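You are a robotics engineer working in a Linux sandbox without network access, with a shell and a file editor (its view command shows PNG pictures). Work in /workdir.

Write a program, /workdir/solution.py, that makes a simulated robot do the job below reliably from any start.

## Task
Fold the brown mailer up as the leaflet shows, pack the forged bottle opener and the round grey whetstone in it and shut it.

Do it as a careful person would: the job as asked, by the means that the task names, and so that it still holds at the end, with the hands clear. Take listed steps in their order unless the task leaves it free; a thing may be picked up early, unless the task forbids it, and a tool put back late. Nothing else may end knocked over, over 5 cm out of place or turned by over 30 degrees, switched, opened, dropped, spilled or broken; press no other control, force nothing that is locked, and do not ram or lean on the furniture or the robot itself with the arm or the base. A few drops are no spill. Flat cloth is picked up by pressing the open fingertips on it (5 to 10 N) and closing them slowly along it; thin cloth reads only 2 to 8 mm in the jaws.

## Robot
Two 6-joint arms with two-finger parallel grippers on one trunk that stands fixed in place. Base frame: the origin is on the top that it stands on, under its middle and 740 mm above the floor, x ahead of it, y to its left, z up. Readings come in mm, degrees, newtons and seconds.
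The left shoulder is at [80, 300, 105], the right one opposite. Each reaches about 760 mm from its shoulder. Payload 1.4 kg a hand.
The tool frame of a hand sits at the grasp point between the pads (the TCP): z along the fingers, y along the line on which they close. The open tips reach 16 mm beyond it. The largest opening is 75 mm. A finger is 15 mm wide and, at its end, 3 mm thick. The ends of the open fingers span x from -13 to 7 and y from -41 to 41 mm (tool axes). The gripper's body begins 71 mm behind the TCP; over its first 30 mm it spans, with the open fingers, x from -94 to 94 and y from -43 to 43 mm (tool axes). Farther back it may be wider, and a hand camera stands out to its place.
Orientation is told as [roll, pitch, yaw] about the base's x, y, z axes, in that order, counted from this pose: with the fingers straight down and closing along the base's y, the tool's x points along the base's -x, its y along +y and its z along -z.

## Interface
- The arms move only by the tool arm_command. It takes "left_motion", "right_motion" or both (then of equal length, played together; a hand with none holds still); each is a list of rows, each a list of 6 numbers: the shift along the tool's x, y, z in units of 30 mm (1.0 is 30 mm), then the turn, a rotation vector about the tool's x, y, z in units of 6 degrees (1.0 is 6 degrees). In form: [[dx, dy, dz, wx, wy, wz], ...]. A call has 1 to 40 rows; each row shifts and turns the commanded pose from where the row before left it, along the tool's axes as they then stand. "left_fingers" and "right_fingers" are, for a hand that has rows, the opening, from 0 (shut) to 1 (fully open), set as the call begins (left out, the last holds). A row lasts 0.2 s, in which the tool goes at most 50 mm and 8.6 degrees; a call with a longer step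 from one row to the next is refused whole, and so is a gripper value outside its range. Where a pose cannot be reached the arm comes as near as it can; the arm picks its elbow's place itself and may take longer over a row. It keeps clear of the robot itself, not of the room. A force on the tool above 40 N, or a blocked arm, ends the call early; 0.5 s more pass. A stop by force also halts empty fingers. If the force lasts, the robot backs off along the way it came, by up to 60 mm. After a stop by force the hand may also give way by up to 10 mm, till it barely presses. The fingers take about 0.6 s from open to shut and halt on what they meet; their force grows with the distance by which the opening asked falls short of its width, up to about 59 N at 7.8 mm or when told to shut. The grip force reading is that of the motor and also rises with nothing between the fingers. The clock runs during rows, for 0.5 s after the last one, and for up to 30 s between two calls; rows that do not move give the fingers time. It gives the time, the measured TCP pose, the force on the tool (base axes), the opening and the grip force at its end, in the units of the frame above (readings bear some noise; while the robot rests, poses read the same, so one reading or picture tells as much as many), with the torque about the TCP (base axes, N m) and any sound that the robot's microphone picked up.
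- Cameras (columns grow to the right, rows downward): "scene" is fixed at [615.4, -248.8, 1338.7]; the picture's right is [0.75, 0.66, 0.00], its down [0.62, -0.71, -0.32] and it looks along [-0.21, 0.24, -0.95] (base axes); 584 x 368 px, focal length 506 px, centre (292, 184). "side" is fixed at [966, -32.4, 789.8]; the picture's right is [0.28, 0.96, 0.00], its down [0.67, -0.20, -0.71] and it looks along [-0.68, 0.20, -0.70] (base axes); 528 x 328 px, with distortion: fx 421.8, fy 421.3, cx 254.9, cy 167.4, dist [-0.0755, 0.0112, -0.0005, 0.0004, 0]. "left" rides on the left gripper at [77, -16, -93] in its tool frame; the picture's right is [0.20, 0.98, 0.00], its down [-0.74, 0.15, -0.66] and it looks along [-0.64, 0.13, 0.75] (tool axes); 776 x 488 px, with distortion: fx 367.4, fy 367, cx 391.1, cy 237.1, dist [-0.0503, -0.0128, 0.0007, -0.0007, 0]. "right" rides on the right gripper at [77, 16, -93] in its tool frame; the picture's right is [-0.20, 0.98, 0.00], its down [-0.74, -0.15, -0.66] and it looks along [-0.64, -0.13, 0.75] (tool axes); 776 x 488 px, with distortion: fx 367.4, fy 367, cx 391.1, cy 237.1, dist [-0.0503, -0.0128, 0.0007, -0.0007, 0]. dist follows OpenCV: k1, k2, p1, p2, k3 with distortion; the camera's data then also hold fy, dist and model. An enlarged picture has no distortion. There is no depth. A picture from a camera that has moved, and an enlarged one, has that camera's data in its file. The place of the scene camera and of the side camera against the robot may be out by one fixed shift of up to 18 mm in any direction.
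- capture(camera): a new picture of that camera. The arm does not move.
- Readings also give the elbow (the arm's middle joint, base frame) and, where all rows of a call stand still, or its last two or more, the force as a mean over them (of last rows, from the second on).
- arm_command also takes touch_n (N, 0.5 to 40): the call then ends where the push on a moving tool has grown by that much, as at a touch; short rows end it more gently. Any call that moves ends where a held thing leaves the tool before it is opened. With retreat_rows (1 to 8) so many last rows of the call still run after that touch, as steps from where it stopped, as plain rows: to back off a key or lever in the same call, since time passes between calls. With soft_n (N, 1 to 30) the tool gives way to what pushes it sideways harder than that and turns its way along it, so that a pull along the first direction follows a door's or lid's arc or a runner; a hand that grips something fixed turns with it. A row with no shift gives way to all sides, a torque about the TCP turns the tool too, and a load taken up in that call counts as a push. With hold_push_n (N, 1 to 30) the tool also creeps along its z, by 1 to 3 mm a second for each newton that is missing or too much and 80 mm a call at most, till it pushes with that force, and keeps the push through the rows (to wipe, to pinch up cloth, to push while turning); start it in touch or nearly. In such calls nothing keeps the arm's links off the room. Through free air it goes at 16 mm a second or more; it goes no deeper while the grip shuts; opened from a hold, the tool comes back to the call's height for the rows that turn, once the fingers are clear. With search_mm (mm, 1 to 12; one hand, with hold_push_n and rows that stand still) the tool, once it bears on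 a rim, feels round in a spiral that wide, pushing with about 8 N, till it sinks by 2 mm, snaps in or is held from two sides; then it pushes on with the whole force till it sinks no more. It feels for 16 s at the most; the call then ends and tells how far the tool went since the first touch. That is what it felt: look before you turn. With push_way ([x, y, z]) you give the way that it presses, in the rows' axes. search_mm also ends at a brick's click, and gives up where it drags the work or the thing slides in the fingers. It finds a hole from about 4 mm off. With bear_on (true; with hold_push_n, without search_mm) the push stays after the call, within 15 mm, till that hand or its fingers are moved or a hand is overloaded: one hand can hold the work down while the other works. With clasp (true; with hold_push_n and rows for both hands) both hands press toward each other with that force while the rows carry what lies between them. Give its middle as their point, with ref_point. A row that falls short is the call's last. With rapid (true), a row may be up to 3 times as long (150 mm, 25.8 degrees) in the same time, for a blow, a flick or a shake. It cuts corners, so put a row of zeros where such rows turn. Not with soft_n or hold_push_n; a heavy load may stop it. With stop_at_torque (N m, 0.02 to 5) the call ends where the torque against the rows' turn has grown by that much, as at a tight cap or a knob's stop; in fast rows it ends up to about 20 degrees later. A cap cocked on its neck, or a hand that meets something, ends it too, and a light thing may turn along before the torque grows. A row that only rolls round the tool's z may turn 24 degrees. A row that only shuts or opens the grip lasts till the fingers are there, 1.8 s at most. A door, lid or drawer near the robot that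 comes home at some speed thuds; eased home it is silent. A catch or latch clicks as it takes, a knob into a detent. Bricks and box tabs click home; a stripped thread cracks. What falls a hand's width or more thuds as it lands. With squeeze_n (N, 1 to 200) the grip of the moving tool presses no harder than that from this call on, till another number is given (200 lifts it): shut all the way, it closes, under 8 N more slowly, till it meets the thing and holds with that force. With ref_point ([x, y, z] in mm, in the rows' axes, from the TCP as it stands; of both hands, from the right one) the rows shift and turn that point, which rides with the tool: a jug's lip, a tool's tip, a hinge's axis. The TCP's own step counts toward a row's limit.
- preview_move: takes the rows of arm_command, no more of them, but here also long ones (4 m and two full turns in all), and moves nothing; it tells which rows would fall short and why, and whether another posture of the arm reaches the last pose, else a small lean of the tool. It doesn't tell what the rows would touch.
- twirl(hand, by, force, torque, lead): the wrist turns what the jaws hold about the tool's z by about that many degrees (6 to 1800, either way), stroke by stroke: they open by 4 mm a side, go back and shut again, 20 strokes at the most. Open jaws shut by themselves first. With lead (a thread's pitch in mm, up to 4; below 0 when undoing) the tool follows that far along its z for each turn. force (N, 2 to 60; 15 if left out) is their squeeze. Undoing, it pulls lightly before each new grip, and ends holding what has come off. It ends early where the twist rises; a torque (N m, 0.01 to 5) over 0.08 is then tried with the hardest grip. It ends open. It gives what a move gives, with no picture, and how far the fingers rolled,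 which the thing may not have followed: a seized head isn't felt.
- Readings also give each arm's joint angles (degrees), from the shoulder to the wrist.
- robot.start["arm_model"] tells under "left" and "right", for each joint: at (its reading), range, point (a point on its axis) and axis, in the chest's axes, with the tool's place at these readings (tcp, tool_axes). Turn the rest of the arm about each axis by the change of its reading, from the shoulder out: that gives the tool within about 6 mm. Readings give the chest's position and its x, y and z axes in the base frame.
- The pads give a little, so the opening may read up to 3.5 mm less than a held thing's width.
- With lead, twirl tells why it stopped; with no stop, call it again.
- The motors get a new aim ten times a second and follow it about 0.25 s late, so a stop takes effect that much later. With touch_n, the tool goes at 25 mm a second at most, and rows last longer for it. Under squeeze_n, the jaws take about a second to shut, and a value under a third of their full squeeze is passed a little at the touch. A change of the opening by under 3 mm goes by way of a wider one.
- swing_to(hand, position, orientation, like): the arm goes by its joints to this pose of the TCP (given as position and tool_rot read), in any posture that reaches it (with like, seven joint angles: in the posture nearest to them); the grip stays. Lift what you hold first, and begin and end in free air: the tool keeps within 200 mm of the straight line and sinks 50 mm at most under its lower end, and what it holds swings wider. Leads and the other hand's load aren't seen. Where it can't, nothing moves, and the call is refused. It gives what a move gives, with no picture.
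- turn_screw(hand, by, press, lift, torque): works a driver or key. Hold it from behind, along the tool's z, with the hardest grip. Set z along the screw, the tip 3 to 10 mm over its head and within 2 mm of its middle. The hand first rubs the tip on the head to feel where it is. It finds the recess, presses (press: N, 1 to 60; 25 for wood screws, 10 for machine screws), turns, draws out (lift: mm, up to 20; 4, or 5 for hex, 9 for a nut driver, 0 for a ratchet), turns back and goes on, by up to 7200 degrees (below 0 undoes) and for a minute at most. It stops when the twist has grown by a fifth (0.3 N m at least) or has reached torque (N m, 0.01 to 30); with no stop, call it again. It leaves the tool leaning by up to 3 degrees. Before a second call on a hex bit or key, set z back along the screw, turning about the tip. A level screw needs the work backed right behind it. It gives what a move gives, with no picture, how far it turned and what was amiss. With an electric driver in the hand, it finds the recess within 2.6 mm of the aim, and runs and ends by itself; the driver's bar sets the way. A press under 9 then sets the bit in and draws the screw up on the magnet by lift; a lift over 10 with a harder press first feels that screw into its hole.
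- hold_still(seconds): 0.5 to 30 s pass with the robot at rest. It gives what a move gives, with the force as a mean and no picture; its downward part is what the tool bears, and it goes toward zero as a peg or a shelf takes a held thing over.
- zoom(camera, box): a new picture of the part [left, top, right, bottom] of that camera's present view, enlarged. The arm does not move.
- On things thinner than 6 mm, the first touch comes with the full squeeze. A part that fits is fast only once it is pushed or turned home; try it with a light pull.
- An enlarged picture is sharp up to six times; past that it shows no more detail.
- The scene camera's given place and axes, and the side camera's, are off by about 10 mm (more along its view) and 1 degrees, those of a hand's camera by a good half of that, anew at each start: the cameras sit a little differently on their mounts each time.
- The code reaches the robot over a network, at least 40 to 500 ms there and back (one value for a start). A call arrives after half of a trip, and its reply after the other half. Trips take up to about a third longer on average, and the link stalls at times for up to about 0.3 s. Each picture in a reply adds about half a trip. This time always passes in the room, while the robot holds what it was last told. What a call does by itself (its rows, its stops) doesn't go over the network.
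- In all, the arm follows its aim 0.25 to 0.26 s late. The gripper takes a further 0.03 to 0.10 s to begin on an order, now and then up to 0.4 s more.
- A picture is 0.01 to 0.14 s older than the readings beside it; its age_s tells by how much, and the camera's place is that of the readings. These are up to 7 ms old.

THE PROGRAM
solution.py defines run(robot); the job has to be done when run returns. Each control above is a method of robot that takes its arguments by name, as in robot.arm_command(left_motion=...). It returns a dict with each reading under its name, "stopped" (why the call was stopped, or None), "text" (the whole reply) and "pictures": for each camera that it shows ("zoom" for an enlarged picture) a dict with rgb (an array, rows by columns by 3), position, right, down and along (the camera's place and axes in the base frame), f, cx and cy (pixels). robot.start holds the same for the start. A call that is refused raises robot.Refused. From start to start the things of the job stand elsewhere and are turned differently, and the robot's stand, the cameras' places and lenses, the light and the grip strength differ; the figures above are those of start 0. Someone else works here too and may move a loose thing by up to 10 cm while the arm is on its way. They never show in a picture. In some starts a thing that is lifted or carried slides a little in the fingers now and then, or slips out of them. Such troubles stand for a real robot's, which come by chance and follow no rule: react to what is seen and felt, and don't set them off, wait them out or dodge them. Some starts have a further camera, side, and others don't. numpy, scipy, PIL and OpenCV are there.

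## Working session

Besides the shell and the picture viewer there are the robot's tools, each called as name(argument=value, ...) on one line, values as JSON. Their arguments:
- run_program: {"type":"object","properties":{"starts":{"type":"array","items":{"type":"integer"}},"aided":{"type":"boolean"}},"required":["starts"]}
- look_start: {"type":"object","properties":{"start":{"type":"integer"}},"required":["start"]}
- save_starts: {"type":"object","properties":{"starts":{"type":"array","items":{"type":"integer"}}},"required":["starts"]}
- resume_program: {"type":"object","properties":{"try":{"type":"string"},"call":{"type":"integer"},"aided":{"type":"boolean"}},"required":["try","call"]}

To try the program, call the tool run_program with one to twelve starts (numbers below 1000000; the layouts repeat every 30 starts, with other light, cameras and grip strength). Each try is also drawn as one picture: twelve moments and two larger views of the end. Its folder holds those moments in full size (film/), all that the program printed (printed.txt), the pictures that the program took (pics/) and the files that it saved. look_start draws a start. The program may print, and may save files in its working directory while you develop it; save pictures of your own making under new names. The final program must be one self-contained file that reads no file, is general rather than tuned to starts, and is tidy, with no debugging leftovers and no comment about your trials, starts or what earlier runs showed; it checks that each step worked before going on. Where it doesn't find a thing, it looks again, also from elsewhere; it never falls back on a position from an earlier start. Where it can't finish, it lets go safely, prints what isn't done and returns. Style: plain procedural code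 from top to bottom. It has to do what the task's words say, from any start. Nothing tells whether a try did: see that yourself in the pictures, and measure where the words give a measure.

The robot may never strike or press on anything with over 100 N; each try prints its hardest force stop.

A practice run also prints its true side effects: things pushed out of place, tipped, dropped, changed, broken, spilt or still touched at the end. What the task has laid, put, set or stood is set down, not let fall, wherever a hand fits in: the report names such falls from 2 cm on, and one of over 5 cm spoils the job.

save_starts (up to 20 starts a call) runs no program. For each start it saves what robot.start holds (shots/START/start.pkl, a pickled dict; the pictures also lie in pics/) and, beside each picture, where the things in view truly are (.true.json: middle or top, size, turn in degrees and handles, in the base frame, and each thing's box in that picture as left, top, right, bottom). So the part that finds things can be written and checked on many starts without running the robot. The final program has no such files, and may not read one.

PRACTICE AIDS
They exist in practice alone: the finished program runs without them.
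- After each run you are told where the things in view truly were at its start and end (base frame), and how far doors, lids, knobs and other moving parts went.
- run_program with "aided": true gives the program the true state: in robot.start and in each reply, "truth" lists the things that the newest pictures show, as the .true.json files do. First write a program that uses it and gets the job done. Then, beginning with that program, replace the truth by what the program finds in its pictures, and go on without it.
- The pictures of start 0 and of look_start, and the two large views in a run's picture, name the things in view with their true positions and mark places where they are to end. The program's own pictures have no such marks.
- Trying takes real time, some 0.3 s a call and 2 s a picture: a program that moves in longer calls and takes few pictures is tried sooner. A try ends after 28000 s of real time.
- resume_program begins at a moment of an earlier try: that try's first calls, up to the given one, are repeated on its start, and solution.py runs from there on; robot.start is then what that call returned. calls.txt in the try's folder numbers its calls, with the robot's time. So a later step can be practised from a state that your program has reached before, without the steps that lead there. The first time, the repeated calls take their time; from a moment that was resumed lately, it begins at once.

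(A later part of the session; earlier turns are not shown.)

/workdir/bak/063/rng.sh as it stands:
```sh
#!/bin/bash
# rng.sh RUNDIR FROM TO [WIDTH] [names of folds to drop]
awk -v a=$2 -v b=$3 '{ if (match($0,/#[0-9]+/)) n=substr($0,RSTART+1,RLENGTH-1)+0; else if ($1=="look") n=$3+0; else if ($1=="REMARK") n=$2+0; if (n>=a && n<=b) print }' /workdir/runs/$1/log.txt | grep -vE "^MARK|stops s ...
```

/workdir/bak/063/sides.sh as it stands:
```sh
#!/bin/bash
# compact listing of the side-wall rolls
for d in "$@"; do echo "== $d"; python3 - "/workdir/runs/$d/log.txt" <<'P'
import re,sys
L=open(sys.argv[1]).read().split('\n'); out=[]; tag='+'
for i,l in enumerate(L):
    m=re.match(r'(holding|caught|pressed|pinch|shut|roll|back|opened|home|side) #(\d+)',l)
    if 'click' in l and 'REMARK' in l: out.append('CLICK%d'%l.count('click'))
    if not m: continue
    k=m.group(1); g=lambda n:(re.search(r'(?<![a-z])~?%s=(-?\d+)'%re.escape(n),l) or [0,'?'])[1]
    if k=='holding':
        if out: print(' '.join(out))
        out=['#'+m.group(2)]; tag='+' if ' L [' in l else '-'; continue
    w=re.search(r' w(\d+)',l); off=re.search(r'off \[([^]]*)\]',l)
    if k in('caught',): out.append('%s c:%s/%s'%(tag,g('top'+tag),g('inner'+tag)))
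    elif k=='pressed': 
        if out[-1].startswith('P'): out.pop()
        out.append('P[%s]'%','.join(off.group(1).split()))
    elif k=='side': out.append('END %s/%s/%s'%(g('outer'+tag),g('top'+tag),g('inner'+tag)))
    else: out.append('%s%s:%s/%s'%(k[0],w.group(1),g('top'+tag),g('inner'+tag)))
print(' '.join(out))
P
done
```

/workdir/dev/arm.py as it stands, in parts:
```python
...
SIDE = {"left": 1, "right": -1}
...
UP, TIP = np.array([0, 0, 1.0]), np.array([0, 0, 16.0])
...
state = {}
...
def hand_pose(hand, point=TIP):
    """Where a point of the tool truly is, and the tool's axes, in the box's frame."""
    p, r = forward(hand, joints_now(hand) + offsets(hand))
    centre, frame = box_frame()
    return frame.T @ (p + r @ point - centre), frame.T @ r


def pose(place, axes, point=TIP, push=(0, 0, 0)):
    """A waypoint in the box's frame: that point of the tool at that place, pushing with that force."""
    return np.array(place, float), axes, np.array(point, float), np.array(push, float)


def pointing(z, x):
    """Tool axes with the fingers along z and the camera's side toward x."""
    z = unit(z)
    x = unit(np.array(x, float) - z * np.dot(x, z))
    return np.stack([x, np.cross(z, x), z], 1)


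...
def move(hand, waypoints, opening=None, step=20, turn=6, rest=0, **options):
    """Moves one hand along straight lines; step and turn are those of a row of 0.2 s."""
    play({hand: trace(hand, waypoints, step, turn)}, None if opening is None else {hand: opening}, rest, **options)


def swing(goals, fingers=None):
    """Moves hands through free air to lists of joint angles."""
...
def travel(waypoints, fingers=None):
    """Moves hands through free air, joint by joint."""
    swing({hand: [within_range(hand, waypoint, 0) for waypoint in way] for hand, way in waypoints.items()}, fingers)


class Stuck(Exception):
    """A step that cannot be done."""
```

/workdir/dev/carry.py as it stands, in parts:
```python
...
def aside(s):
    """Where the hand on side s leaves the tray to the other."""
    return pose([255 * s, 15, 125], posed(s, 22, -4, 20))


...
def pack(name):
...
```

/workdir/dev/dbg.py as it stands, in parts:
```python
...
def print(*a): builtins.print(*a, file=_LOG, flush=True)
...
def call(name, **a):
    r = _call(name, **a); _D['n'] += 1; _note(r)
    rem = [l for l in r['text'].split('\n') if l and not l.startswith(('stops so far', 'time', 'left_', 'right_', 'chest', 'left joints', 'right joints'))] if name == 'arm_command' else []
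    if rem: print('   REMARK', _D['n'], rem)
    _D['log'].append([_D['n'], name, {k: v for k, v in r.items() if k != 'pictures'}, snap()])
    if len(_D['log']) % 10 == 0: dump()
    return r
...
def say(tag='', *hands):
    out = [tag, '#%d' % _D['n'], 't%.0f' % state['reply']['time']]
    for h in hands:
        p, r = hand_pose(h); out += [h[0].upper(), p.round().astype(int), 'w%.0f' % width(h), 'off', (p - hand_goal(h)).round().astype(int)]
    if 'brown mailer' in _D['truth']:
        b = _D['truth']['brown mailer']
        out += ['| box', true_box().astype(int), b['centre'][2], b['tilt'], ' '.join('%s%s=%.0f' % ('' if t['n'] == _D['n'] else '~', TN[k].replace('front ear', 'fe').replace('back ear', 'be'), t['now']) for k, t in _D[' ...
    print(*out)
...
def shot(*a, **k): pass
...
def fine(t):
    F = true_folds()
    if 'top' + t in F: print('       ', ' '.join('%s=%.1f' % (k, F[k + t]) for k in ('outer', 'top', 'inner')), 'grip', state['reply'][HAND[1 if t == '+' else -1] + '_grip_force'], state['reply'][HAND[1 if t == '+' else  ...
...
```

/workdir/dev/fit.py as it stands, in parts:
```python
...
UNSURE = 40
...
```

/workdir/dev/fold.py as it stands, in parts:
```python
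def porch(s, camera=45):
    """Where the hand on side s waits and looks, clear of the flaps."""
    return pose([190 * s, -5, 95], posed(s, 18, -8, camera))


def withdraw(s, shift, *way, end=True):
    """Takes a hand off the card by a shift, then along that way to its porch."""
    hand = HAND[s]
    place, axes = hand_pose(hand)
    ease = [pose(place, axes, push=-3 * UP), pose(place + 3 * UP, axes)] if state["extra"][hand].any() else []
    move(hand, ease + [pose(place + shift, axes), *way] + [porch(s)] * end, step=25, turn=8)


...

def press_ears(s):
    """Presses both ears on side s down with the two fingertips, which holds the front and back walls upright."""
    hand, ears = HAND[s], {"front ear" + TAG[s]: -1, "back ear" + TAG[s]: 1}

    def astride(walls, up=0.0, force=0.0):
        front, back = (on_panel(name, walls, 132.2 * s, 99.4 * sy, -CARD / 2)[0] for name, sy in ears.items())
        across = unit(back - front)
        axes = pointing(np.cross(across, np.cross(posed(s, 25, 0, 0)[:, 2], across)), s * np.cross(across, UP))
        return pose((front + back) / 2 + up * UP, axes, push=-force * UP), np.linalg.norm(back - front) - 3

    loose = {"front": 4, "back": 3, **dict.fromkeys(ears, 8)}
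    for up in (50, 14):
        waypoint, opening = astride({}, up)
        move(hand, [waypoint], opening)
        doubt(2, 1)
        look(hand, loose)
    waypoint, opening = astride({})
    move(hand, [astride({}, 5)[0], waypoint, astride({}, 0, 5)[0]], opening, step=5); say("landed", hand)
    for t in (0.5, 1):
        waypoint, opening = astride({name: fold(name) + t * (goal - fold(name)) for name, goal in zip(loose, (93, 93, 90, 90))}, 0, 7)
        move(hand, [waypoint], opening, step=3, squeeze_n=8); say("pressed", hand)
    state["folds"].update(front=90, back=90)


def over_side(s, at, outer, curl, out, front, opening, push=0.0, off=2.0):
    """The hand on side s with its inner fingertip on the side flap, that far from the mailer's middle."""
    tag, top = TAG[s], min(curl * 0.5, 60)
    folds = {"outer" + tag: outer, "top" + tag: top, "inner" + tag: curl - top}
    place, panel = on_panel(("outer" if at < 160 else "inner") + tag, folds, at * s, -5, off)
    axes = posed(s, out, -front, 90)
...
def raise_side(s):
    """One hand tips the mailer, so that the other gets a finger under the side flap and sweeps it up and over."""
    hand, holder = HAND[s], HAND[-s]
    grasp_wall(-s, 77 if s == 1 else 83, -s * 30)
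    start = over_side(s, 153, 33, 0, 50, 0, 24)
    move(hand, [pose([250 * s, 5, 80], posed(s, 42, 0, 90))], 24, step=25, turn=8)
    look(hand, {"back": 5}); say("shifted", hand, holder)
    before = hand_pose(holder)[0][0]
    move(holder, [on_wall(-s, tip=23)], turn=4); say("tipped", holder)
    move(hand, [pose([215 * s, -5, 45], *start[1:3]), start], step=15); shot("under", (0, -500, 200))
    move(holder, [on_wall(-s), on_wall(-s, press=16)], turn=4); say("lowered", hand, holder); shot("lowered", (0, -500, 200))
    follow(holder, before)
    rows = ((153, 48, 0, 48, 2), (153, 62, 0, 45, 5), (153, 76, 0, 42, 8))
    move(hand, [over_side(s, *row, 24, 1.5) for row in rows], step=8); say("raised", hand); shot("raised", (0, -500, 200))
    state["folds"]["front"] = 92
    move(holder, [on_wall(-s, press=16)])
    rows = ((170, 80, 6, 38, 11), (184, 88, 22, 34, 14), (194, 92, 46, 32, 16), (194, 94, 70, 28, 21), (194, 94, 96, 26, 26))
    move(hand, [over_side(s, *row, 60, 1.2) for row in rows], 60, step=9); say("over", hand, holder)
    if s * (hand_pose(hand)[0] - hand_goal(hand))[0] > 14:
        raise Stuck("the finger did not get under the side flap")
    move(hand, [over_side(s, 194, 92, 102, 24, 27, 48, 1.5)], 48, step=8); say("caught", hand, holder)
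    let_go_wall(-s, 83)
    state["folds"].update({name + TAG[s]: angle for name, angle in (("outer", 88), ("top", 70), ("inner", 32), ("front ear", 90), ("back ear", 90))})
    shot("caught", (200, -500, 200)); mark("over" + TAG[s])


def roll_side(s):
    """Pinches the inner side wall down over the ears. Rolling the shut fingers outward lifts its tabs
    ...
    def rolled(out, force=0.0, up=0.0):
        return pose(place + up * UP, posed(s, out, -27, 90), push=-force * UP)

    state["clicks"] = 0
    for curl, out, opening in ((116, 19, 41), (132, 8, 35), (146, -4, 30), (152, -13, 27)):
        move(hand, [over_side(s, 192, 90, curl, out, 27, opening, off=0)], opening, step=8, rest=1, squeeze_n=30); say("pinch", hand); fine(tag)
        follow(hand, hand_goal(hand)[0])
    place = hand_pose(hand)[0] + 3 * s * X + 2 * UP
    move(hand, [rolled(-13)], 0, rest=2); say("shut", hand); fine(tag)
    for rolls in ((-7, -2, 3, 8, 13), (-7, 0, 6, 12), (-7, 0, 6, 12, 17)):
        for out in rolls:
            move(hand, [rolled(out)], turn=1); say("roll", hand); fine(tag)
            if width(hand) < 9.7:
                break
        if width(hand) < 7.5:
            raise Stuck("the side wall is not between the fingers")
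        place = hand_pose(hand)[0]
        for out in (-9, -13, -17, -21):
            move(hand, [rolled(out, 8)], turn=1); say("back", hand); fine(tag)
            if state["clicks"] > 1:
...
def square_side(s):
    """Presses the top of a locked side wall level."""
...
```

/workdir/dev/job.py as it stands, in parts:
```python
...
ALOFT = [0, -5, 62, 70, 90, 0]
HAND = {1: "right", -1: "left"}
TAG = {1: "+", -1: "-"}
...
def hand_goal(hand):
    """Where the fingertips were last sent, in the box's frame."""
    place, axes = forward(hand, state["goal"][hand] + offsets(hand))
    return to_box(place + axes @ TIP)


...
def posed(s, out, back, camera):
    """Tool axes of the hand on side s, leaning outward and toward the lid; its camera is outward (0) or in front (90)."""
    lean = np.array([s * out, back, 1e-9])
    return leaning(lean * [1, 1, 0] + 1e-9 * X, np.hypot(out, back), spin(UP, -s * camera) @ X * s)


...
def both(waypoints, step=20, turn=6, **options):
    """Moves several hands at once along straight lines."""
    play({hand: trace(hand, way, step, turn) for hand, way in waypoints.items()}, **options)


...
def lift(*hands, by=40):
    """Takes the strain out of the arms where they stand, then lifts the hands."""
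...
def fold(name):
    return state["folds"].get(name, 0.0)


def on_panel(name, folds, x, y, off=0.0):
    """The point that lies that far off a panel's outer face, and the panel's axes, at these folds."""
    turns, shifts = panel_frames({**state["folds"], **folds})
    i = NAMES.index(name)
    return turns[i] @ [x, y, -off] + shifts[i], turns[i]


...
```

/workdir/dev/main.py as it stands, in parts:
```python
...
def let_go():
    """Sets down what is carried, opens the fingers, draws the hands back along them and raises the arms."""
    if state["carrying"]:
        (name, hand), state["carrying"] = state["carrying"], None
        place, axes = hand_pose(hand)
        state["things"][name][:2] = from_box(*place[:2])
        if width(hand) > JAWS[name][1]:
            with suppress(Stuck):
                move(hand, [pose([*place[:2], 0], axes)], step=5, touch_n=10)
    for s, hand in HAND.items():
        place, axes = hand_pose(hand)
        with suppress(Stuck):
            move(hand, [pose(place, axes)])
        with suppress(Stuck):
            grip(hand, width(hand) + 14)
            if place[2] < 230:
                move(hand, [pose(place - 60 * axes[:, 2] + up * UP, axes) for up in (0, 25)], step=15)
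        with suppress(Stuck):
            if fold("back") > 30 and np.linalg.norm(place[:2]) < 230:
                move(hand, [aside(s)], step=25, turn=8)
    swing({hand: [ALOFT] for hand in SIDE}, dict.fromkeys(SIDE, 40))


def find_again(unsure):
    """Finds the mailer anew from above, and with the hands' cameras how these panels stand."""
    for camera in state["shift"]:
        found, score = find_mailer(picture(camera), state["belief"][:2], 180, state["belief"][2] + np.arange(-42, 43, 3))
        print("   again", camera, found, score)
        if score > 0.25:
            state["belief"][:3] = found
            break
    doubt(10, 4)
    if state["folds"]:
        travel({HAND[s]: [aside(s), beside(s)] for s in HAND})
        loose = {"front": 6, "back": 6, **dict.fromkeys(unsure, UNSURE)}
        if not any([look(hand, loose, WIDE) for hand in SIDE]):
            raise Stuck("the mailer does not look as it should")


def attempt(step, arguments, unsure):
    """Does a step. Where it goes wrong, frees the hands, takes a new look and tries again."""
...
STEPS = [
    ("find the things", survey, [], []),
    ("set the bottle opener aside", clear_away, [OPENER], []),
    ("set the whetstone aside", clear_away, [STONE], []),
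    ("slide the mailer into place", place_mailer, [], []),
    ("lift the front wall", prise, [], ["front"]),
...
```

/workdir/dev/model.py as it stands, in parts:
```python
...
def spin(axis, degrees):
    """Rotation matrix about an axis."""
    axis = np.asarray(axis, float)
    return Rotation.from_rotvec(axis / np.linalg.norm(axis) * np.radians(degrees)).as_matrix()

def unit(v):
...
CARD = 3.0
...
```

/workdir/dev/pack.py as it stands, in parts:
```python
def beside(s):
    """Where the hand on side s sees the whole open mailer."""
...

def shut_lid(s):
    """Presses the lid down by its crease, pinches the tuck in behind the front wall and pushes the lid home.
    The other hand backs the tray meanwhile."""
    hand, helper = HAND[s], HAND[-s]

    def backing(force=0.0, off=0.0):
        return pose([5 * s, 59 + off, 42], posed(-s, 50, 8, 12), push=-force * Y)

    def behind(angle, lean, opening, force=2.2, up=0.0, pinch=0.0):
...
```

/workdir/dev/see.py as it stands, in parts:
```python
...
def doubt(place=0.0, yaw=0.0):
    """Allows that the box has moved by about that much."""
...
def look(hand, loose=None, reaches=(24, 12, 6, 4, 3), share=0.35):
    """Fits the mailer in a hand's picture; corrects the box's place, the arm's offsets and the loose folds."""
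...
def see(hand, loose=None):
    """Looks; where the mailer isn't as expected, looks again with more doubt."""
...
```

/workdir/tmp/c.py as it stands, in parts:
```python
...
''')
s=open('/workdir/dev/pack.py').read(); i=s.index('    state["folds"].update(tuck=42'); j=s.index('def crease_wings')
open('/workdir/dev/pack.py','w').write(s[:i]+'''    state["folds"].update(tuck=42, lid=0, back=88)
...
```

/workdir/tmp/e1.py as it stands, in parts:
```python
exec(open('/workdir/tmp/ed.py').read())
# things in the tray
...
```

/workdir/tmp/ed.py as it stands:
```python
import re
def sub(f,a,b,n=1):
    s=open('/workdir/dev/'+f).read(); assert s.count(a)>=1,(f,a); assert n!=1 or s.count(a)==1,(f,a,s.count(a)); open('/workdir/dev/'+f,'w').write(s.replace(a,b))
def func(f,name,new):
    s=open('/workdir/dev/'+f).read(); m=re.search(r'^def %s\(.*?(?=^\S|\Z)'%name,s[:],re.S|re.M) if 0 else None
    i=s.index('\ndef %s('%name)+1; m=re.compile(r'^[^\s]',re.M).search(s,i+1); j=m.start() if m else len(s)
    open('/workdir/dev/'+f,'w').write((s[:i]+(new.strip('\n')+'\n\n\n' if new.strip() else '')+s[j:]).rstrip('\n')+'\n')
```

```bash
cd /workdir; cat > tmp/e2.py <<'E'
exec(open('/workdir/tmp/ed.py').read())
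s=open('/workdir/dev/pack.py').read(); s=s[:s.index('def shut_lid(s):')]
s+='''def on_lid(s, angle, lean, opening, force=2.2, up=0.0, pinch=0.0):
    """The hand on side s with its rear fingertip on the lid."""
    axes, place = spin(X, lean) @ posed(s, 30, 0, 0), on_panel("lid", {"lid": angle}, 0, 181.3)[0]
    return pose(place + up * UP, axes, TIP + Y * np.sign(axes[1, 1]) * opening / 2, pinch * Y - force * UP)


def tuck_in(s):
    """Presses the lid down by its crease and pinches the tuck in behind the front wall, while the other hand backs the tray."""
    hand, helper = HAND[s], HAND[-s]

    def backing(force=0.0, off=0.0):
        return pose([5 * s, 59 + off, 42], posed(-s, 50, 8, 12), push=-force * Y)

    lid, tuck = fold("lid"), fold("tuck"); say("over", hand)
    move(hand, [astride(s, lid, tuck, 0, up) for up in (25, 6)], step=12); shot("astride", (500, -200, 300), (0, 0, 100))
    state["folds"]["back"] = 90
    for angle in np.linspace(lid, 50, 6):
        move(hand, [astride(s, angle, tuck + 8, 2.5)], step=6)
    way = [pose([-190 * s, 70, 110], posed(-s, 45, 0, 25)), pose([-90 * s, 85, 60], backing()[1]), backing(0, 14)]; say("half", hand)
    move(helper, way, 0, step=25, turn=8)
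    move(helper, [backing()], step=5); say("backed", helper)
    move(hand, [on_lid(s, 50, -6, 72, up=8)], 72, rest=1)
    move(hand, [on_lid(s, 50, -6, 72)], step=5); say("wide", hand); shot("wide", (500, -200, 300), (0, 0, 100))
    for t in (0.3, 0.5, 0.7, 0.85, 1):
        ways = {hand: [on_lid(s, 50, 26 * t - 6, 72 - 42 * t, pinch=1.5 * t)], helper: [backing(1.5 * t)]}
        both(ways, fingers={hand: 72 - 42 * t}, rest=1, squeeze_n=15); say("pinch", hand)
    for angle, lean, force in ((58, 20, 2.8), (65, 20, 3.4), (71, 18, 4), (76, 13, 4)):
        move(hand, [on_lid(s, angle, lean, 30, force, pinch=1.5)], step=5); say("lid %d" % angle, hand)
    for angle, lean, opening, pinch in ((77, 10, 37, 1), (78, 7, 44, 0.5), (79, 6, 52, 0), (80, 6, 61, 0), (80, 8, 70, 0)):
        ways = {hand: [on_lid(s, angle, lean, opening, 4, pinch=pinch)], helper: [backing(pinch)]}
        both(ways, fingers={hand: opening}, rest=1); say("opened", hand)
    move(helper, way[::-1] + [beside(-s)], step=25, turn=8)


def shut_lid(s):
    """Brings the tuck in behind the front wall, pushes the lid home and sees from both sides that it stays shut."""
    hand = HAND[s]
    both({hand: [pose([90 * s, 10, 205], posed(s, 36, -5, 0))], HAND[-s]: [beside(-s)]}, step=25, turn=8, fingers={hand: 22})
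    doubt(3, 1.5)
    see(HAND[-s], {"back": 3, "lid": 4, "tuck": 6})
    if fold("lid") < 68:
        see(hand, {"back": 3, "lid": 4, "tuck": 6})
        tuck_in(s)
    else:
        move(hand, [on_lid(s, fold("lid"), 12, 70, 0, up) for up in (40, 6)], 70, step=12)
    for angle, force in ((85, 4), (90, 4), (90, 8)):
        move(hand, [on_lid(s, angle, 12, 70, force)], step=5); say("lid %d %d" % (angle, force), hand)
    state["folds"].update(lid=90, tuck=90)
    call("hold_still", seconds=10); shot("shut", (500, -200, 300), (0, 0, 100))
    withdraw(s, [10 * s, 0, 60], beside(s))
    move(HAND[-s], [porch(-s)], step=25, turn=8)
    call("hold_still", seconds=10)
    doubt(4, 2)
    angles = [fit["folds"]["lid"] for fit in (look(hand, {"lid": UNSURE}, share=0.55) for hand in SIDE) if fit]; say("free", hand)
    if min(angles, default=0) < 85:
        raise Stuck("the lid does not look shut")
'''
open('/workdir/dev/pack.py','w').write(s)

func('fold.py','press_ears','''
def press_ears(s):
    """Presses both ears on side s down with the two fingertips, which holds the front and back walls upright."""
    hand, ears = HAND[s], {"front ear" + TAG[s]: -1, "back ear" + TAG[s]: 1}
    loose = {"front": 4, "back": 3, **dict.fromkeys(ears, 8)}

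    def astride(walls, up=0.0, force=0.0):
        front, back = (on_panel(name, walls, 132.2 * s, 99.4 * sy, -CARD / 2)[0] for name, sy in ears.items())
        across = unit(back - front)
        axes = pointing(np.cross(across, np.cross(posed(s, 25, 0, 0)[:, 2], across)), s * np.cross(across, UP))
        return pose((front + back) / 2 + up * UP, axes, push=-force * UP), np.linalg.norm(back - front) - 3

    for _ in range(3):
        for up in (50, 14):
            waypoint, opening = astride({}, up)
            move(hand, [waypoint], opening)
            doubt(2, 1)
            look(hand, loose)
        waypoint, opening = astride({})
        move(hand, [astride({}, 5)[0], waypoint, astride({}, 0, 5)[0]], opening, step=5); say("landed", hand)
        for t in (0.5, 1):
            waypoint, opening = astride({name: fold(name) + t * (goal - fold(name)) for name, goal in zip(loose, (93, 93, 90, 90))}, 0, 7)
            move(hand, [waypoint], opening, step=3, squeeze_n=8); say("pressed", hand)
        if (hand_pose(hand)[0] - hand_goal(hand))[2] > -7:
            state["folds"].update(front=90, back=90)
            return
        lift(hand, by=45)
    raise Stuck("the fingers slid off the ears")
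''')
sub('fold.py','''    rows = ((170, 80, 6, 38, 11), (184, 88, 22, 34, 14), (194, 92, 46, 32, 16), (194, 94, 70, 28, 21), (194, 94, 96, 26, 26))
    move(hand, [over_side(s, *row, 60, 1.2) for row in rows], 60, step=9); say("over", hand, holder)
''','''    rows = ((170, 80, 6, 38, 11), (184, 88, 22, 34, 14), (194, 92, 46, 32, 16), (194, 94, 70, 28, 21), (194, 94, 96, 26, 26))
    curled = min(fold("top" + TAG[s]) + fold("inner" + TAG[s]), 100)
    rows = [(at, max(outer, 80 + curled / 8), max(curl, curled), *lean) for at, outer, curl, *lean in rows]
    move(hand, [over_side(s, *row, 60, 1.2) for row in rows], 60, step=9); say("over", hand, holder)
''')
sub('fold.py','''    move(hand, [rolled(-13)], 0, rest=2); say("shut", hand); fine(tag)
    for rolls in ((-7, -2, 3, 8, 13), (-7, 0, 6, 12), (-7, 0, 6, 12, 17)):
        for out in rolls:
''','''    for again in range(3):
        if again:
            move(hand, [rolled(-13)], 28, rest=1)
            place = np.array([place[0] - s, -3, 41])
            move(hand, [rolled(-13)], step=4); say("deeper", hand); fine(tag)
        move(hand, [rolled(-13, 3 * again)], 0, rest=2); say("shut", hand); fine(tag)
        for out in (-7, -2, 3, 8, 13):
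''')
sub('main.py','''    swing({hand: [ALOFT] for hand in SIDE}, dict.fromkeys(SIDE, 40))
''','''    swing({hand: [ALOFT] for hand in SIDE}, dict.fromkeys(SIDE, 40))


def spring_back():
    """Walls that are not locked open again once they are let go."""
    limits = {} if state["locked"] else {"front": 74, "back": 72}
    for s in HAND.keys() - state["locked"]:
        limits.update({name + TAG[s]: most for name, most in (("outer", 52), ("top", 48), ("front ear", 82), ("back ear", 82))})
    state["folds"].update({name: most for name, most in limits.items() if fold(name) > most})
''')
sub('main.py','''            with suppress(Stuck):
                let_go()
''','''            with suppress(Stuck):
                let_go()
            spring_back()
''')
sub('main.py','''        travel({HAND[s]: [aside(s), beside(s)] for s in HAND})
        loose = {"front": 6, "back": 6, **dict.fromkeys(unsure, UNSURE)}
''','''        view = beside if len(state["locked"]) == 2 and fold("lid") < 30 else porch
        travel({HAND[s]: [aside(s), view(s)] for s in HAND})
        loose = {"front": 9, "back": 9, **dict.fromkeys(unsure, UNSURE)}
''')
E
python3 tmp/e2.py; cat dev/e34.py dev/e35.py | head -20; python3 dev/build.py e30 065_start88:s17 065_start87:s17 065_start62:s17 065_start80:s17
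```

```text
FROM,TO=16,99
def trial():
    for i in range(state.get('step',0) if FROM is None else FROM,min(TO,len(STEPS))):
        ok=attempt(*STEPS[i][1:])
        if not ok: print('Not done:',STEPS[i][0]); return
        state['step']=i+1; say('DONE '+STEPS[i][0]); print('    ',things_true(),state['things']); mark('s%d'%(i+1))
FROM,TO=None,10
def trial():
    for i in range(state.get('step',0) if FROM is None else FROM,min(TO,len(STEPS))):
        ok=attempt(*STEPS[i][1:])
        if not ok: print('Not done:',STEPS[i][0]); return
        state['step']=i+1; say('DONE '+STEPS[i][0]); print('    ',things_true(),state['things']); mark('s%d'%(i+1))
065_start88 call 401 capture
065_start87 call 405 capture
065_start62 call 524 capture
065_start80 call 393 capture
```

```bash
cd /workdir; cp solution.py tmp/sol_resume.py; cat dev/lid.sh; python3 dev/build.py e33; (S=16,17 MU=0.55 MT=.27 timeout 560 dev/lid.sh e33 245 0 -90 wing=92 2>&1 | tail -42 | cut -c1-150)
```

```text
#!/bin/bash
# lid.sh EXPERIMENT [x y yaw] [folds]: replica from a finished tray
e=$1; shift; cd /workdir; python3 dev/build.py $e; python3 dev/sim.py ${1:-238} ${2:-0} ${3:--90} front=90 back=90 front_ear=90 back_ear=90 outer=90 top=90 inner=90 "${@:4}" | sed -E 's/ ~?(outer|top|inner|fe|be|front|back).?=[-0-9]+//g' | grep -v "SIM click" | cut -c1-220
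bent #9 t25 R [ 45  19 162] w3 off [0 0 0] | box [246   0 -89] 2 0 lid=9 tuck=78 wing+=87 wing-=87
above #14 t35 R [ 35  60 224] w0 off [0 0 0] | box [246  -1 -89] 2 0 ~tuck=39 ~wing+=86 ~wing-=86
swept 40 #15 t37 R [ 35  27 203] w0 off [0 0 0] | box [246  -1 -89] 2 0 tuck=39 wing+=86 wing-=86
swept 40 #16 t38 R [ 35  18 196] w0 off [ 0 -1  1] | box [246  -1 -89] 2 0 lid=4 tuck=42 wing+=86 wing-=86
swept 55 #17 t40 R [ 35 -10 180] w0 off [ 0 -1  0] | box [246  -1 -89] 2 0 lid=14 tuck=53 wing+=86 wing-=86
swept 70 #18 t41 R [ 35 -25 163] w0 off [ 0 -3  0] | box [246  -1 -89] 2 0 lid=21 tuck=63 wing+=86 wing-=86
swept 85 #19 t43 R [ 35 -25 154] w0 off [ 0 -5  0] | box [246  -1 -89] 2 0 lid=22 tuck=76 wing+=86 wing-=86
swept 100 #20 t44 R [ 35 -15 148] w0 off [ 0 -4  0] | box [246  -1 -89] 2 0 lid=18 tuck=93 wing+=86 wing-=86
swept 115 #21 t45 R [ 34   1 145] w0 off [-1 -1  2] | box [247   0 -89] 2 0 lid=11 tuck=110 wing+=86 wing-=86
swept 128 #22 t47 R [ 34  17 144] w0 off [-1  2  5] | box [247   0 -88] 2 0 lid=4 tuck=122 wing+=86 wing-=86
dwelt #23 t52 R [ 34  18 143] w0 off [-1  4  3] | box [249   0 -88] 2 0 lid=4 tuck=124 wing+=85 wing-=85
off #24 t55 R [125 -10 205] w0 off [0 0 0] | box [249   0 -88] 2 0 lid=7 tuck=74 wing+=85 wing-=85
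tuck #26 t59 R [125 -16 205] w0 off [0 0 0] | box [249   0 -88] 2 0 ~lid=7 ~tuck=71 ~wing+=85 ~wing-=85
DONE fold the tuck #26 t59 | box [249   0 -88] 2 0 ~lid=7 ~tuck=71 ~wing+=85 ~wing-=85
over #29 t60 R [ 90  10 205] w22 off [0 0 0] | box [249   0 -88] 2 0 ~lid=7 ~tuck=71 ~wing+=85 ~wing-=85
half #36 t72 R [  0 -28 118] w22 off [ 0 -2 -1] | box [249   0 -88] 2 0 lid=52 tuck=79 wing+=89 wing-=89
backed #38 t77 L [ 5 60 42] w0 off [0 1 0] | box [249   0 -88] 2 0 lid=52 tuck=78 wing+=89 wing-=89
wide #40 t80 R [  2 -34 109] w72 off [ 2  2 -2] | box [241   0 -88] 2 0 lid=46 tuck=73 wing+=89 wing-=89
pinch #41 t83 R [  3 -34 102] w59 off [ 3 -4 -4] | box [239  -1 -88] 2 0 lid=52 tuck=83 wing+=89 wing-=89
pinch #42 t85 R [  3 -31 100] w51 off [ 3 -5 -3] | box [243  -1 -88] 2 0 lid=54 tuck=90 wing+=89 wing-=89
pinch #43 t88 R [  3 -30  98] w43 off [ 3 -9 -4] | box [244  -1 -88] 2 0 lid=56 tuck=100 wing+=89 wing-=89
pinch #44 t91 R [  3 -27  97] w37 off [  3 -10  -4] | box [245  -1 -87] 2 0 lid=57 tuck=110 wing+=89 wing-=89
pinch #45 t93 R [  3 -24  97] w30 off [  3 -10  -4] | box [245  -1 -87] 2 0 lid=57 tuck=124 wing+=89 wing-=89
lid 58 #46 t95 R [  3 -25  94] w31 off [ 3 -5  0] | box [245  -1 -87] 2 0 lid=59 tuck=124 wing+=89 wing-=89
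lid 65 #47 t96 R [  3 -28  86] w31 off [ 3 -4  0] | box [246  -1 -87] 2 0 lid=66 tuck=123 wing+=89 wing-=89
lid 71 #48 t97 R [  3 -32  78] w31 off [ 3 -4 -2] | box [246  -1 -87] 2 0 lid=74 tuck=121 wing+=89 wing-=89
lid 76 #49 t98 R [  2 -32  79] w31 off [ 2 -3  3] | box [246  -1 -87] 2 0 lid=74 tuck=118 wing+=89 wing-=89
opened #50 t100 R [  2 -35  71] w37 off [ 2 -2 -3] | box [246  -1 -87] 2 0 lid=81 tuck=98 wing+=89 wing-=89
opened #51 t101 R [  4 -35  69] w44 off [ 4  2 -4] | box [245  -2 -87] 2 0 lid=82 tuck=97 wing+=89 wing-=89
opened #52 t102 R [  5 -42  66] w52 off [ 5  0 -6] | box [240  -3 -87] 2 0 lid=85 tuck=94 wing+=89 wing-=89
opened #53 t104 R [  7 -48  64] w61 off [ 7 -1 -7] | box [236  -4 -87] 2 0 lid=87 tuck=93 wing+=89 wing-=89
opened #54 t105 R [  7 -53  62] w70 off [ 7 -2 -8] | box [233  -4 -87] 2 0 lid=88 tuck=92 wing+=89 wing-=89
lid 85 4 #56 t110 R [  8 -53  55] w70 off [ 8 -2 -6] | box [233  -4 -87] 2 0 lid=93 tuck=87 wing+=89 wing-=89
lid 90 4 #57 t111 R [  5 -52  54] w70 off [ 5  0 -1] | box [235  -2 -87] 2 0 lid=93 tuck=87 wing+=89 wing-=89
lid 90 8 #58 t113 R [  4 -51  54] w70 off [ 4  0 -1] | box [235  -2 -87] 2 0 lid=93 tuck=87 wing+=89 wing-=89
Traceback (most recent call last):
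  File "solution", line 2147, in run
  File "solution", line 2136, in trial
  File "solution", line 1967, in shut_lid
KeyError: 'folds'

 sim 139 s, real 8 s
```

```bash
cd /workdir; python3 - <<'E'
exec(open('/workdir/tmp/ed.py').read())
sub('pack.py','''angles = [fit["folds"]["lid"] for fit in (look(hand, {"lid": UNSURE}, share=0.55) for hand in SIDE) if fit]; say("free", hand)''','''angles = [fold("lid") for watcher in SIDE if look(watcher, {"lid": UNSURE}, share=0.55)]; say("free", hand)''')
E
cat > dev/e36.py <<'E'
def trial():
    n=_D['n']; s=1
    def rest():
        roll_side(s); square_side(s); withdraw(s, [15 * s, -10, 40]); withdraw(-s, [-10 * s, 0, 40]); doubt(5, 2); see(HAND[s], {"front": 6, "back": 6}); say("side")
    try:
        if n==211: rest(); return
        if n<200:
            kept = state["belief"][:3].copy(); press_ears(-s); state["belief"][:3] = kept; rest(); return
    except Stuck as t: print('Trouble',t)
    with suppress(Stuck): let_go()
    spring_back()
    try: find_again(STEPS[8][3])
    except Stuck as t: print('Trouble',t)
    print(attempt(*STEPS[8][1:]))
E
grep -h "MARK \(over\|pressed\)+" runs/065_start69/log.txt runs/065_start82/log.txt; python3 dev/build.py e36 065_start82:211 065_start69:185 065_start69:223
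```

```text
MARK over+ 187
MARK pressed+ 194
MARK over+ 204
MARK pressed+ 211
MARK over+ 270
MARK pressed+ 277
MARK over+ 314
MARK pressed+ 321
065_start82 call 211 arm_command
065_start69 call 185 arm_command
065_start69 call 223 arm_command
```

```bash
cd /workdir; python3 dev/build.py e36 065_start82:211 065_start69:187 065_start69:223
```

```text
065_start82 call 211 arm_command
065_start69 call 187 arm_command
065_start69 call 223 arm_command
```

resume_program(try="065_start82", call=211, aided=true)

```text
start 82: the program ran to its end; ended at 468 s after 32 calls; force stops 0; side effects: none; picture: runs/066_start82/film.png
truly, at the start (base frame, mm): brown mailer middle [405.0, 160.0, 2.0], turned 46.0 degrees; forged bottle opener middle [181.0, -115.0, 9.0], turned -111.0 degrees; brown mailer inside top [402.0, 163.0, 3.0], turned 46.0 degrees; round grey whetstone middle [496.0, 382.0, 9.0], turned 129.0 degrees; brown mailer right back ear middle [430.0, 301.0, 2.0], turned to 0.0 degrees (shut 90.0, open 0.0); brown mailer right lid wing middle [364.0, 351.0, 2.0], turned to 0.0 degrees (shut 90.0, open 0.0); brown mailer back wall middle [346.0, 217.0, 2.0], turned to -0.0 degrees (shut 90.0, open 0.0); brown mailer right outer wall middle [494.0, 251.0, 2.0], turned to -0.0 degrees (shut 90.0, open 0.0); brown mailer lid middle [289.0, 274.0, 2.0], turned to -0.0 degrees (shut 90.0, open 0.0); brown mailer right wall top middle [517.0, 275.0, 2.0], turned to 0.0 degrees (shut 90.0, open 0.0); brown mailer right inner wall middle [540.0, 298.0, 2.0], turned to 0.0 degrees (shut 90.0, open 0.0); brown mailer tuck flap middle [234.0, 327.0, 2.0], turned to -0.0 degrees (shut 90.0, open 0.0); brown mailer right front ear middle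 [545.0, 188.0, 2.0], turned to -0.0 degrees (shut 90.0, open 0.0); brown mailer front wall middle [463.0, 103.0, 2.0], turned to -0.0 degrees (shut 90.0, open 0.0); brown mailer left lid wing middle [212.0, 196.0, 2.0], turned to 0.0 degrees (shut 90.0, open 0.0); brown mailer left back ear middle [265.0, 132.0, 2.0], turned to 0.0 degrees (shut 90.0, open 0.0)
truly, at the end (base frame, mm): brown mailer middle [247.0, 39.0, 2.0], turned -91.0 degrees; forged bottle opener middle [574.0, 485.0, 9.0], turned 19.0 degrees; brown mailer inside top [251.0, 38.0, 3.0], turned -91.0 degrees; round grey whetstone middle [496.0, 382.0, 9.0], turned 129.0 degrees; brown mailer left inner wall middle [251.0, 231.0, 11.0], turned to 0.9 degrees (shut 90.0, open 0.0); brown mailer right lid wing middle [302.0, -71.0, 112.0], turned to 0.3 degrees (shut 90.0, open 0.0); brown mailer right wall top middle [245.0, -57.0, 61.0], turned to 88.7 degrees (shut 90.0, open 0.0); brown mailer left lid wing middle [306.0, 146.0, 112.0], turned to 0.6 degrees (shut 90.0, open 0.0); brown mailer left wall top middle [250.0, 199.0, 7.0], turned to 1.0 degrees (shut 90.0, open 0.0); brown mailer right outer wall middle [245.0, -60.0, 31.0], turned to 89.5 degrees (shut 90.0, open 0.0); brown mailer right front ear middle [214.0, -56.0, 31.0], turned to 89.4 degrees (shut 90.0, open 0.0); brown mailer left outer wall middle [250.0, 166.0, 4.0], turned to 4.8 degrees (shut 90.0, open 0.0); brown mailer left front ear middle [217.0, 139.0, 31.0], turned to 78.7 degrees (shut 90.0, open 0.0); brown mailer right inner wall middle [245.0, -53.0, 32.0], turned to 90.6 degrees (shut 90.0, open 0.0); brown mailer right back ear middle [276.0, -57.0, 31.0], turned to 89.4 degrees (shut 90.0, open 0.0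); brown mailer left back ear middle [280.0, 137.0, 31.0], turned to 80.6 degrees (shut 90.0, open 0.0)
truly, parts that move: brown mailer right back ear turns from 90 (shut) to 0 (open) degrees: 0 at the start, -0.5 to 147.9 on the way, 89.4 at the end; brown mailer right lid wing turns from 90 (shut) to 0 (open) degrees: 0 at the start, 0 to 0.5 on the way, 0.3 at the end; brown mailer back wall turns from 90 (shut) to 0 (open) degrees: -0 at the start, -0.1 to 137.7 on the way, 87.7 at the end; brown mailer right outer wall turns from 90 (shut) to 0 (open) degrees: -0 at the start, -2.5 to 90.4 on the way, 89.5 at the end; brown mailer lid turns from 90 (shut) to 0 (open) degrees: -0 at the start, -0.2 to 1.6 on the way, -0.2 at the end; brown mailer right wall top turns from 90 (shut) to 0 (open) degrees: 0 at the start, -0.1 to 98.8 on the way, 88.7 at the end; brown mailer right inner wall turns from 90 (shut) to 0 (open) degrees: 0 at the start, 0 to 116.4 on the way, 90.6 at the end; brown mailer tuck flap turns from 90 (shut) to 0 (open) degrees: -0 at the start, -0 to 0.4 on the way, 0.3 at the end
```

resume_program(try="065_start69", call=223, aided=true)

```text
start 69: the program ran to its end; ended at 668 s after 114 calls; force stops 2, the hardest at 40 N; side effects: none; picture: runs/067_start69/film.png
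truly, at the start (base frame, mm): brown mailer middle [398.0, 142.0, 2.0], turned 10.0 degrees; forged bottle opener middle [176.0, -64.0, 9.0], turned 61.0 degrees; brown mailer inside top [398.0, 145.0, 3.0], turned 10.0 degrees; round grey whetstone middle [644.0, 386.0, 9.0], turned -168.0 degrees; leaflet middle [274.0, 505.0, 133.0], turned 41.0 degrees; brown mailer tuck flap middle [359.0, 377.0, 2.0], turned to -0.0 degrees (shut 90.0, open 0.0); brown mailer left lid wing middle [264.0, 284.0, 2.0], turned to 0.0 degrees (shut 90.0, open 0.0); brown mailer lid middle [371.0, 302.0, 2.0], turned to -0.0 degrees (shut 90.0, open 0.0); brown mailer left front ear middle [295.0, 42.0, 2.0], turned to -0.0 degrees (shut 90.0, open 0.0); brown mailer front wall middle [412.0, 61.0, 2.0], turned to -0.0 degrees (shut 90.0, open 0.0); brown mailer left back ear middle [269.0, 201.0, 2.0], turned to 0.0 degrees (shut 90.0, open 0.0); brown mailer right front ear middle [528.0, 82.0, 2.0], turned to -0.0 degrees (shut 90.0, open 0.0); brown mailer back wall middle [385.0, 223.0, 2.0], turned to -0.0 degrees (shut 90.0, open 0.0); brown mailer right lid wing middle [478.0, 320.0, 2.0], turned to 0.0 degrees (shut 90.0, open 0.0)
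truly, at the end (base frame, mm): brown mailer middle [262.0, 52.0, 2.0], turned -87.0 degrees; forged bottle opener middle [513.0, 437.0, 9.0], turned -160.0 degrees; brown mailer inside top [266.0, 52.0, 3.0], turned -87.0 degrees; round grey whetstone middle [644.0, 386.0, 9.0], turned -168.0 degrees; brown mailer left lid wing middle [351.0, 164.0, 104.0], turned to 0.5 degrees (shut 90.0, open 0.0); brown mailer tuck flap middle [384.0, 57.0, 175.0], turned to 0.2 degrees (shut 90.0, open 0.0); brown mailer right lid wing middle [360.0, -53.0, 104.0], turned to 0.2 degrees (shut 90.0, open 0.0); leaflet middle [273.0, 503.0, 133.0], turned 42.0 degrees; brown mailer lid middle [355.0, 56.0, 103.0], turned to 0.1 degrees (shut 90.0, open 0.0); brown mailer left back ear middle [299.0, 152.0, 36.0], turned to 81.4 degrees (shut 90.0, open 0.0); brown mailer left inner wall middle [253.0, 244.0, 11.0], turned to 0.8 degrees (shut 90.0, open 0.0); brown mailer left wall top middle [255.0, 212.0, 7.0], turned to 1.2 degrees (shut 90.0, open 0.0); brown mailer right wall top middle [268.0, -83.0, 52.0], turned to 36.2 degrees (shut 90.0, open 0.0); brown mailer left front ear middle [221.0, 154.0, 33.0], turned to 67.3 degrees (shut 90.0, open 0.0); brown mailer left outer wall middle [256.0, 179.0, 4.0], turned to 5.3 degrees (shut 90.0, open 0.0); brown mailer right inner wall middle [266.0, -56.0, 66.0], turned to 69.8 degrees (shut 90.0, open 0.0)
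truly, parts that move: brown mailer tuck flap turns from 90 (shut) to 0 (open) degrees: -0 at the start, -0 to 0.4 on the way, 0.2 at the end; brown mailer left lid wing turns from 90 (shut) to 0 (open) degrees: 0 at the start, 0 to 0.7 on the way, 0.5 at the end; brown mailer lid turns from 90 (shut) to 0 (open) degrees: -0 at the start, -0.1 to 1.7 on the way, 0.1 at the end; brown mailer left front ear turns from 90 (shut) to 0 (open) degrees: -0 at the start, -3 to 143.5 on the way, 67.3 at the end; brown mailer front wall turns from 90 (shut) to 0 (open) degrees: -0 at the start, -0.6 to 136 on the way, 80.9 at the end; brown mailer left back ear turns from 90 (shut) to 0 (open) degrees: 0 at the start, -0.1 to 152.5 on the way, 81.4 at the end; brown mailer right front ear turns from 90 (shut) to 0 (open) degrees: -0 at the start, -3 to 142.2 on the way, 79.6 at the end; brown mailer back wall turns from 90 (shut) to 0 (open) degrees: -0 at the start, -0.1 to 137.8 on the way, 67.8 at the end
```

```bash
cd /workdir; ls runs | tail -3; for d in $(ls runs | tail -2); do dev/sides.sh $d | fold -w 250; grep -E "Trouble|look|True|False|Error" runs/$d/log.txt | sed -E "s/ chg \[[^]]*\]//; s/ dq \[[^]]*\]//" | cut -c1-150; done
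```

```text
065_start88
066_start82
067_start69
== 066_start82
p41:85/20 p35:89/22 p31:99/26 p28:99/39 s16:98/60 r13:98/61 r12:98/61 r12:98/61 r10:97/64 r11:97/64 b13:98/62 b14:98/62 b14:98/62 b14:98/63 s18:92/69 r10:71/109 r9:63/116 b10:74/106 CLICK2 b12:80/100 o26:80/99 h0:87/94 h0:90/91 END 90/89/91
   look right 243 good 522 0.68 box [253.1  45.5 -89.1] front=86(0) back=88(0)
== 067_start69
#240
#267
#293
#319
   look left 235 good 627 0.59 box [273.6  22.  -76.1] front=71(1) back=63(1) outer+=65(6) top+=44(12) inner+=52(13)
   look right 236 good 437 0.71 box [279.8  25.3 -74.5] front=69(0) back=62(1) outer+=51(1) top+=32(5) inner+=73(5)
   look left 238 good 731 0.81 box [277.7  26.7 -74.2] front=71(0)
   look right 243 good 556 0.89 box [251.1  32.6 -90.3] back=63(0)
Trouble: the finger did not get under the side flap.
   look left 262 good 614 0.57 box [258.9  48.5 -88.4] front=81(0) back=64(1) outer+=56(3) top+=22(19) inner+=72(19)
   look right 263 good 463 0.69 box [259.2  48.2 -88.3] front=79(0) back=64(1) outer+=51(0) top+=32(5) inner+=65(5)
   look left 265 good 625 0.73 box [257.7  49.7 -88. ] front=81(0)
   look right 270 good 545 0.91 box [253.4  32.8 -89.2] back=65(0)
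Trouble: the finger did not get under the side flap.
   look left 288 good 614 0.59 box [260.5  48.  -87.3] front=80(0) back=66(1) outer+=56(3) top+=27(18) inner+=69(19)
   look right 289 good 465 0.69 box [259.7  47.2 -87.3] front=79(0) back=65(1) outer+=51(0) top+=33(5) inner+=64(5)
   look left 291 good 587 0.68 box [257.5  48.8 -86.8] front=82(0)
   look right 296 good 534 0.91 box [251.7  33.4 -89.8] back=66(0)
Trouble: the finger did not get under the side flap.
   look left 314 good 660 0.61 box [259.9  50.4 -88.6] front=81(0) back=67(1) outer+=71(12) top+=17(15) inner+=72(16)
   look right 315 good 492 0.72 box [257.9  49.6 -89. ] front=81(0) back=67(1) outer+=52(0) top+=33(5) inner+=69(5)
   look left 317 good 589 0.71 box [256.2  50.7 -88.7] front=81(0)
   look right 322 good 521 0.87 box [250.5  33.2 -89.8] back=67(1)
Trouble: the finger did not get under the side flap.
False
```

```bash
cd /workdir; dev/rng.sh 067_start69 223 280 190 "zz" | grep -vE "RANGE|look" | cut -c1-190
```

```text
holding #240 L [-39 -64 30] w2 off [-1 -1 -1] | [285 25 -74] fe-=68 front=70 be-=82 fe+=80 back=63 be+=80 outer+=51 top+=36 outer-=4 inner+=70
shifted #243 R [254 11 68] w24 off [8 2 -13] L [-41 -62 32] w2 off [-2 -3 -1] | [257 34 -90] fe-=68 front=76 be-=82 fe+=80 back=63 be+=80 outer+=51 top+=36 outer-=4 inner+=70
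tipped #244 L [-57 -61 54] w2 off [-1 -1 0] | [258 41 -90] 41.0 23 fe-=68 front=76 be-=82 fe+=80 back=64 outer+=51 top+=36 outer-=21 inner+=70
 REMARK 245 ['stopped in row 9 (right hand): the force on the tool passed its limit at 40 N (the readings are from after the stop); the commanded pose is now the measured one']
lowered #247 R [154 -6 21] w24 off [0 -1 2] L [-42 -65 26] w2 off [-4 -5 -6] | [260 33 -90] fe-=68 front=76 be-=82 fe+=80 back=64 be+=80 outer+=51 top+=36 outer-=8 inner+=70 
raised #248 R [122 -4 49] w24 off [-2 0 4] | [260 33 -90] fe-=68 front=76 be-=81 fe+=86 back=64 be+=83 outer+=78 top+=36 outer-=8 inner+=70 
over #250 R [105 3 59] w60 off [19 5 11] L [-53 -54 28] w2 off [-15 -2 -6] | [263 48 -87] fe-=67 front=91 be-=81 fe+=116 back=64 be+=97 outer+=91 top+=62 outer-=5 inner+=60 
Trouble: the finger did not get under the side flap.
RETRY #250 | [263 48 -87] fe-=67 front=91 be-=81 fe+=116 back=64 be+=97 outer+=91 top+=62 outer-=5 inner+=60 
 again scene [256.1 54. -87.3] 0.8746466
holding #267 L [-40 -58 33] w2 off [-2 0 0] | [264 49 -88] 3.0 1 fe-=68 front=80 be-=81 fe+=80 back=65 be+=80 outer+=52 top+=36 outer-=5 inner+=61 
shifted #270 R [245 -1 81] w24 off [0 -1 -1] L [-41 -55 31] w2 off [-1 3 -2] | [263 35 -89] fe-=68 front=80 be-=81 fe+=80 back=65 be+=80 outer+=52 top+=36 outer-=5 inner+=61
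tipped #271 L [-58 -57 54] w2 off [-2 0 0] | [259 42 -89] 41.0 23 fe-=68 front=80 be-=81 fe+=80 back=66 outer+=52 top+=36 outer-=21 inner+=61 
lowered #273 R [154 -6 21] w24 off [0 -1 2] L [-43 -61 27] w2 off [-5 -4 -7] | [261 33 -89] fe-=68 front=80 be-=81 fe+=80 back=66 be+=80 outer+=52 top+=36 outer-=8 inner+=61 
raised #274 R [122 -5 48] w24 off [-2 0 2] | [261 33 -89] fe-=68 front=80 be-=81 fe+=87 back=66 be+=84 outer+=79 top+=36 outer-=8 inner+=61 
over #276 R [109 3 57] w59 off [23 5 7] L [-53 -53 27] w2 off [-15 -2 -7] | [263 48 -86] fe-=67 front=91 be-=81 fe+=117 back=66 be+=98 outer+=91 top+=60 outer-=6 inner+=61 
Trouble: the finger did not get under the side flap.
RETRY #276 | [263 48 -86] fe-=67 front=91 be-=81 fe+=117 back=66 be+=98 outer+=91 top+=60 outer-=6 inner+=61 
 again scene [253.4 54.7 -86.2] 0.86752284
```

```bash
cd /workdir; cat dev/e33.py; grep -n "argv" -A6 dev/sim.py | head -60; grep -n "def shot" -A14 dev/sim.py | head -40
```

```text
def trial():
    state['belief'][:3]=SIM.box()[0]; state['folds']=SIM.folds(); travel({HAND[s]:[porch(s) if state['folds']['outer+']<80 or os.environ['S'][:2] in('10','11') else beside(s)] for s in HAND})
    state['leaflet']=np.array([9e3,0,0])
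    if 'T' in os.environ:
        o,w=eval(os.environ['T']); SIM.put('opener',*o); SIM.put('stone',*w); state['things']={n:SIM.thing(n)[0] for n in JAWS}
    if 'STAND' in os.environ: STAND[0]=float(os.environ['STAND'])
    for i in eval(os.environ['S']+','): STEPS[i][1](*STEPS[i][2]); say('DONE '+STEPS[i][0])
    if 'T' in os.environ: print([(to_box([*SIM.thing(n)[0][:2],SIM.thing(n)[1]]),round(wrapped(SIM.thing(n)[0][2]+90))) for n in JAWS])
153:    a=[x for x in sys.argv[1:] if '=' not in x]; NOISE=float(os.environ.get('NOISE',0)); rng=np.random.default_rng(int(os.environ.get('SEED',0)))
154-    F={}
155:    for x in sys.argv[1:]:
156-        if '=' in x: k,v=x.split('='); F.update({n:float(v) for n in NAMES if n==k or n[:-1]==k.replace('_',' ') or n==k.replace('_',' ')})
157-    S=Sim([float(x) for x in a],F); G.update(look=look,picture=lambda c:None,find_mailer=lambda *a:(S.box()[0],.8),find_mount=lambda h:True,find_thing=lambda n,*a:(S.thing(n)[0],.8),shot=S.shot,BLOB=None,SIM=S,dump=lambda:0); t=time.time(); G['run'](S)
158-    print(open('log.txt').read(),'sim %.0f s, real %.0f s'%(d.time,time.time()-t))
159-    if S.shots:
160-        c=3 if len(S.shots)<=9 else 4; I=S.shots+[S.shots[0]*0]*(-len(S.shots)%c); cv2.imwrite('s.png',np.vstack([np.hstack(I[i:i+c]) for i in range(0,len(I),c)]))
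147:    def shot(s,label,eye=(250,-600,450),at=(0,0,50),span=480):
148-        b,_=s.box(); B=G['spin']((0,0,1),b[2]); c=np.r_[b[:2],0]; s.shots.append(render(c+B@eye,c+B@at,span=span,label=str(label)))
149-def look(h,loose=None,*a,**k):
150-    G['call']('capture',camera=h); st=G['state']; st['belief'][:3]=S.box()[0]+rng.normal(0,NOISE,3)*[1,1,.3]; F=S.folds()
151-    st['folds']={**st['folds'],**{n:F[n]+rng.normal(0,NOISE*2) for n in loose or {}}}; return {'good':200,'share':.8}
152-if __name__=='__main__':
153-    a=[x for x in sys.argv[1:] if '=' not in x]; NOISE=float(os.environ.get('NOISE',0)); rng=np.random.default_rng(int(os.environ.get('SEED',0)))
154-    F={}
155-    for x in sys.argv[1:]:
156-        if '=' in x: k,v=x.split('='); F.update({n:float(v) for n in NAMES if n==k or n[:-1]==k.replace('_',' ') or n==k.replace('_',' ')})
157-    S=Sim([float(x) for x in a],F); G.update(look=look,picture=lambda c:None,find_mailer=lambda *a:(S.box()[0],.8),find_mount=lambda h:True,find_thing=lambda n,*a:(S.thing(n)[0],.8),shot=S.shot,BLOB=None,SIM=S,dump=lambda:0); t=time.time(); G['run'](S)
158-    print(open('log.txt').read(),'sim %.0f s, real %.0f s'%(d.time,time.time()-t))
159-    if S.shots:
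160-        c=3 if len(S.shots)<=9 else 4; I=S.shots+[S.shots[0]*0]*(-len(S.shots)%c); cv2.imwrite('s.png',np.vstack([np.hstack(I[i:i+c]) for i in range(0,len(I),c)]))
```

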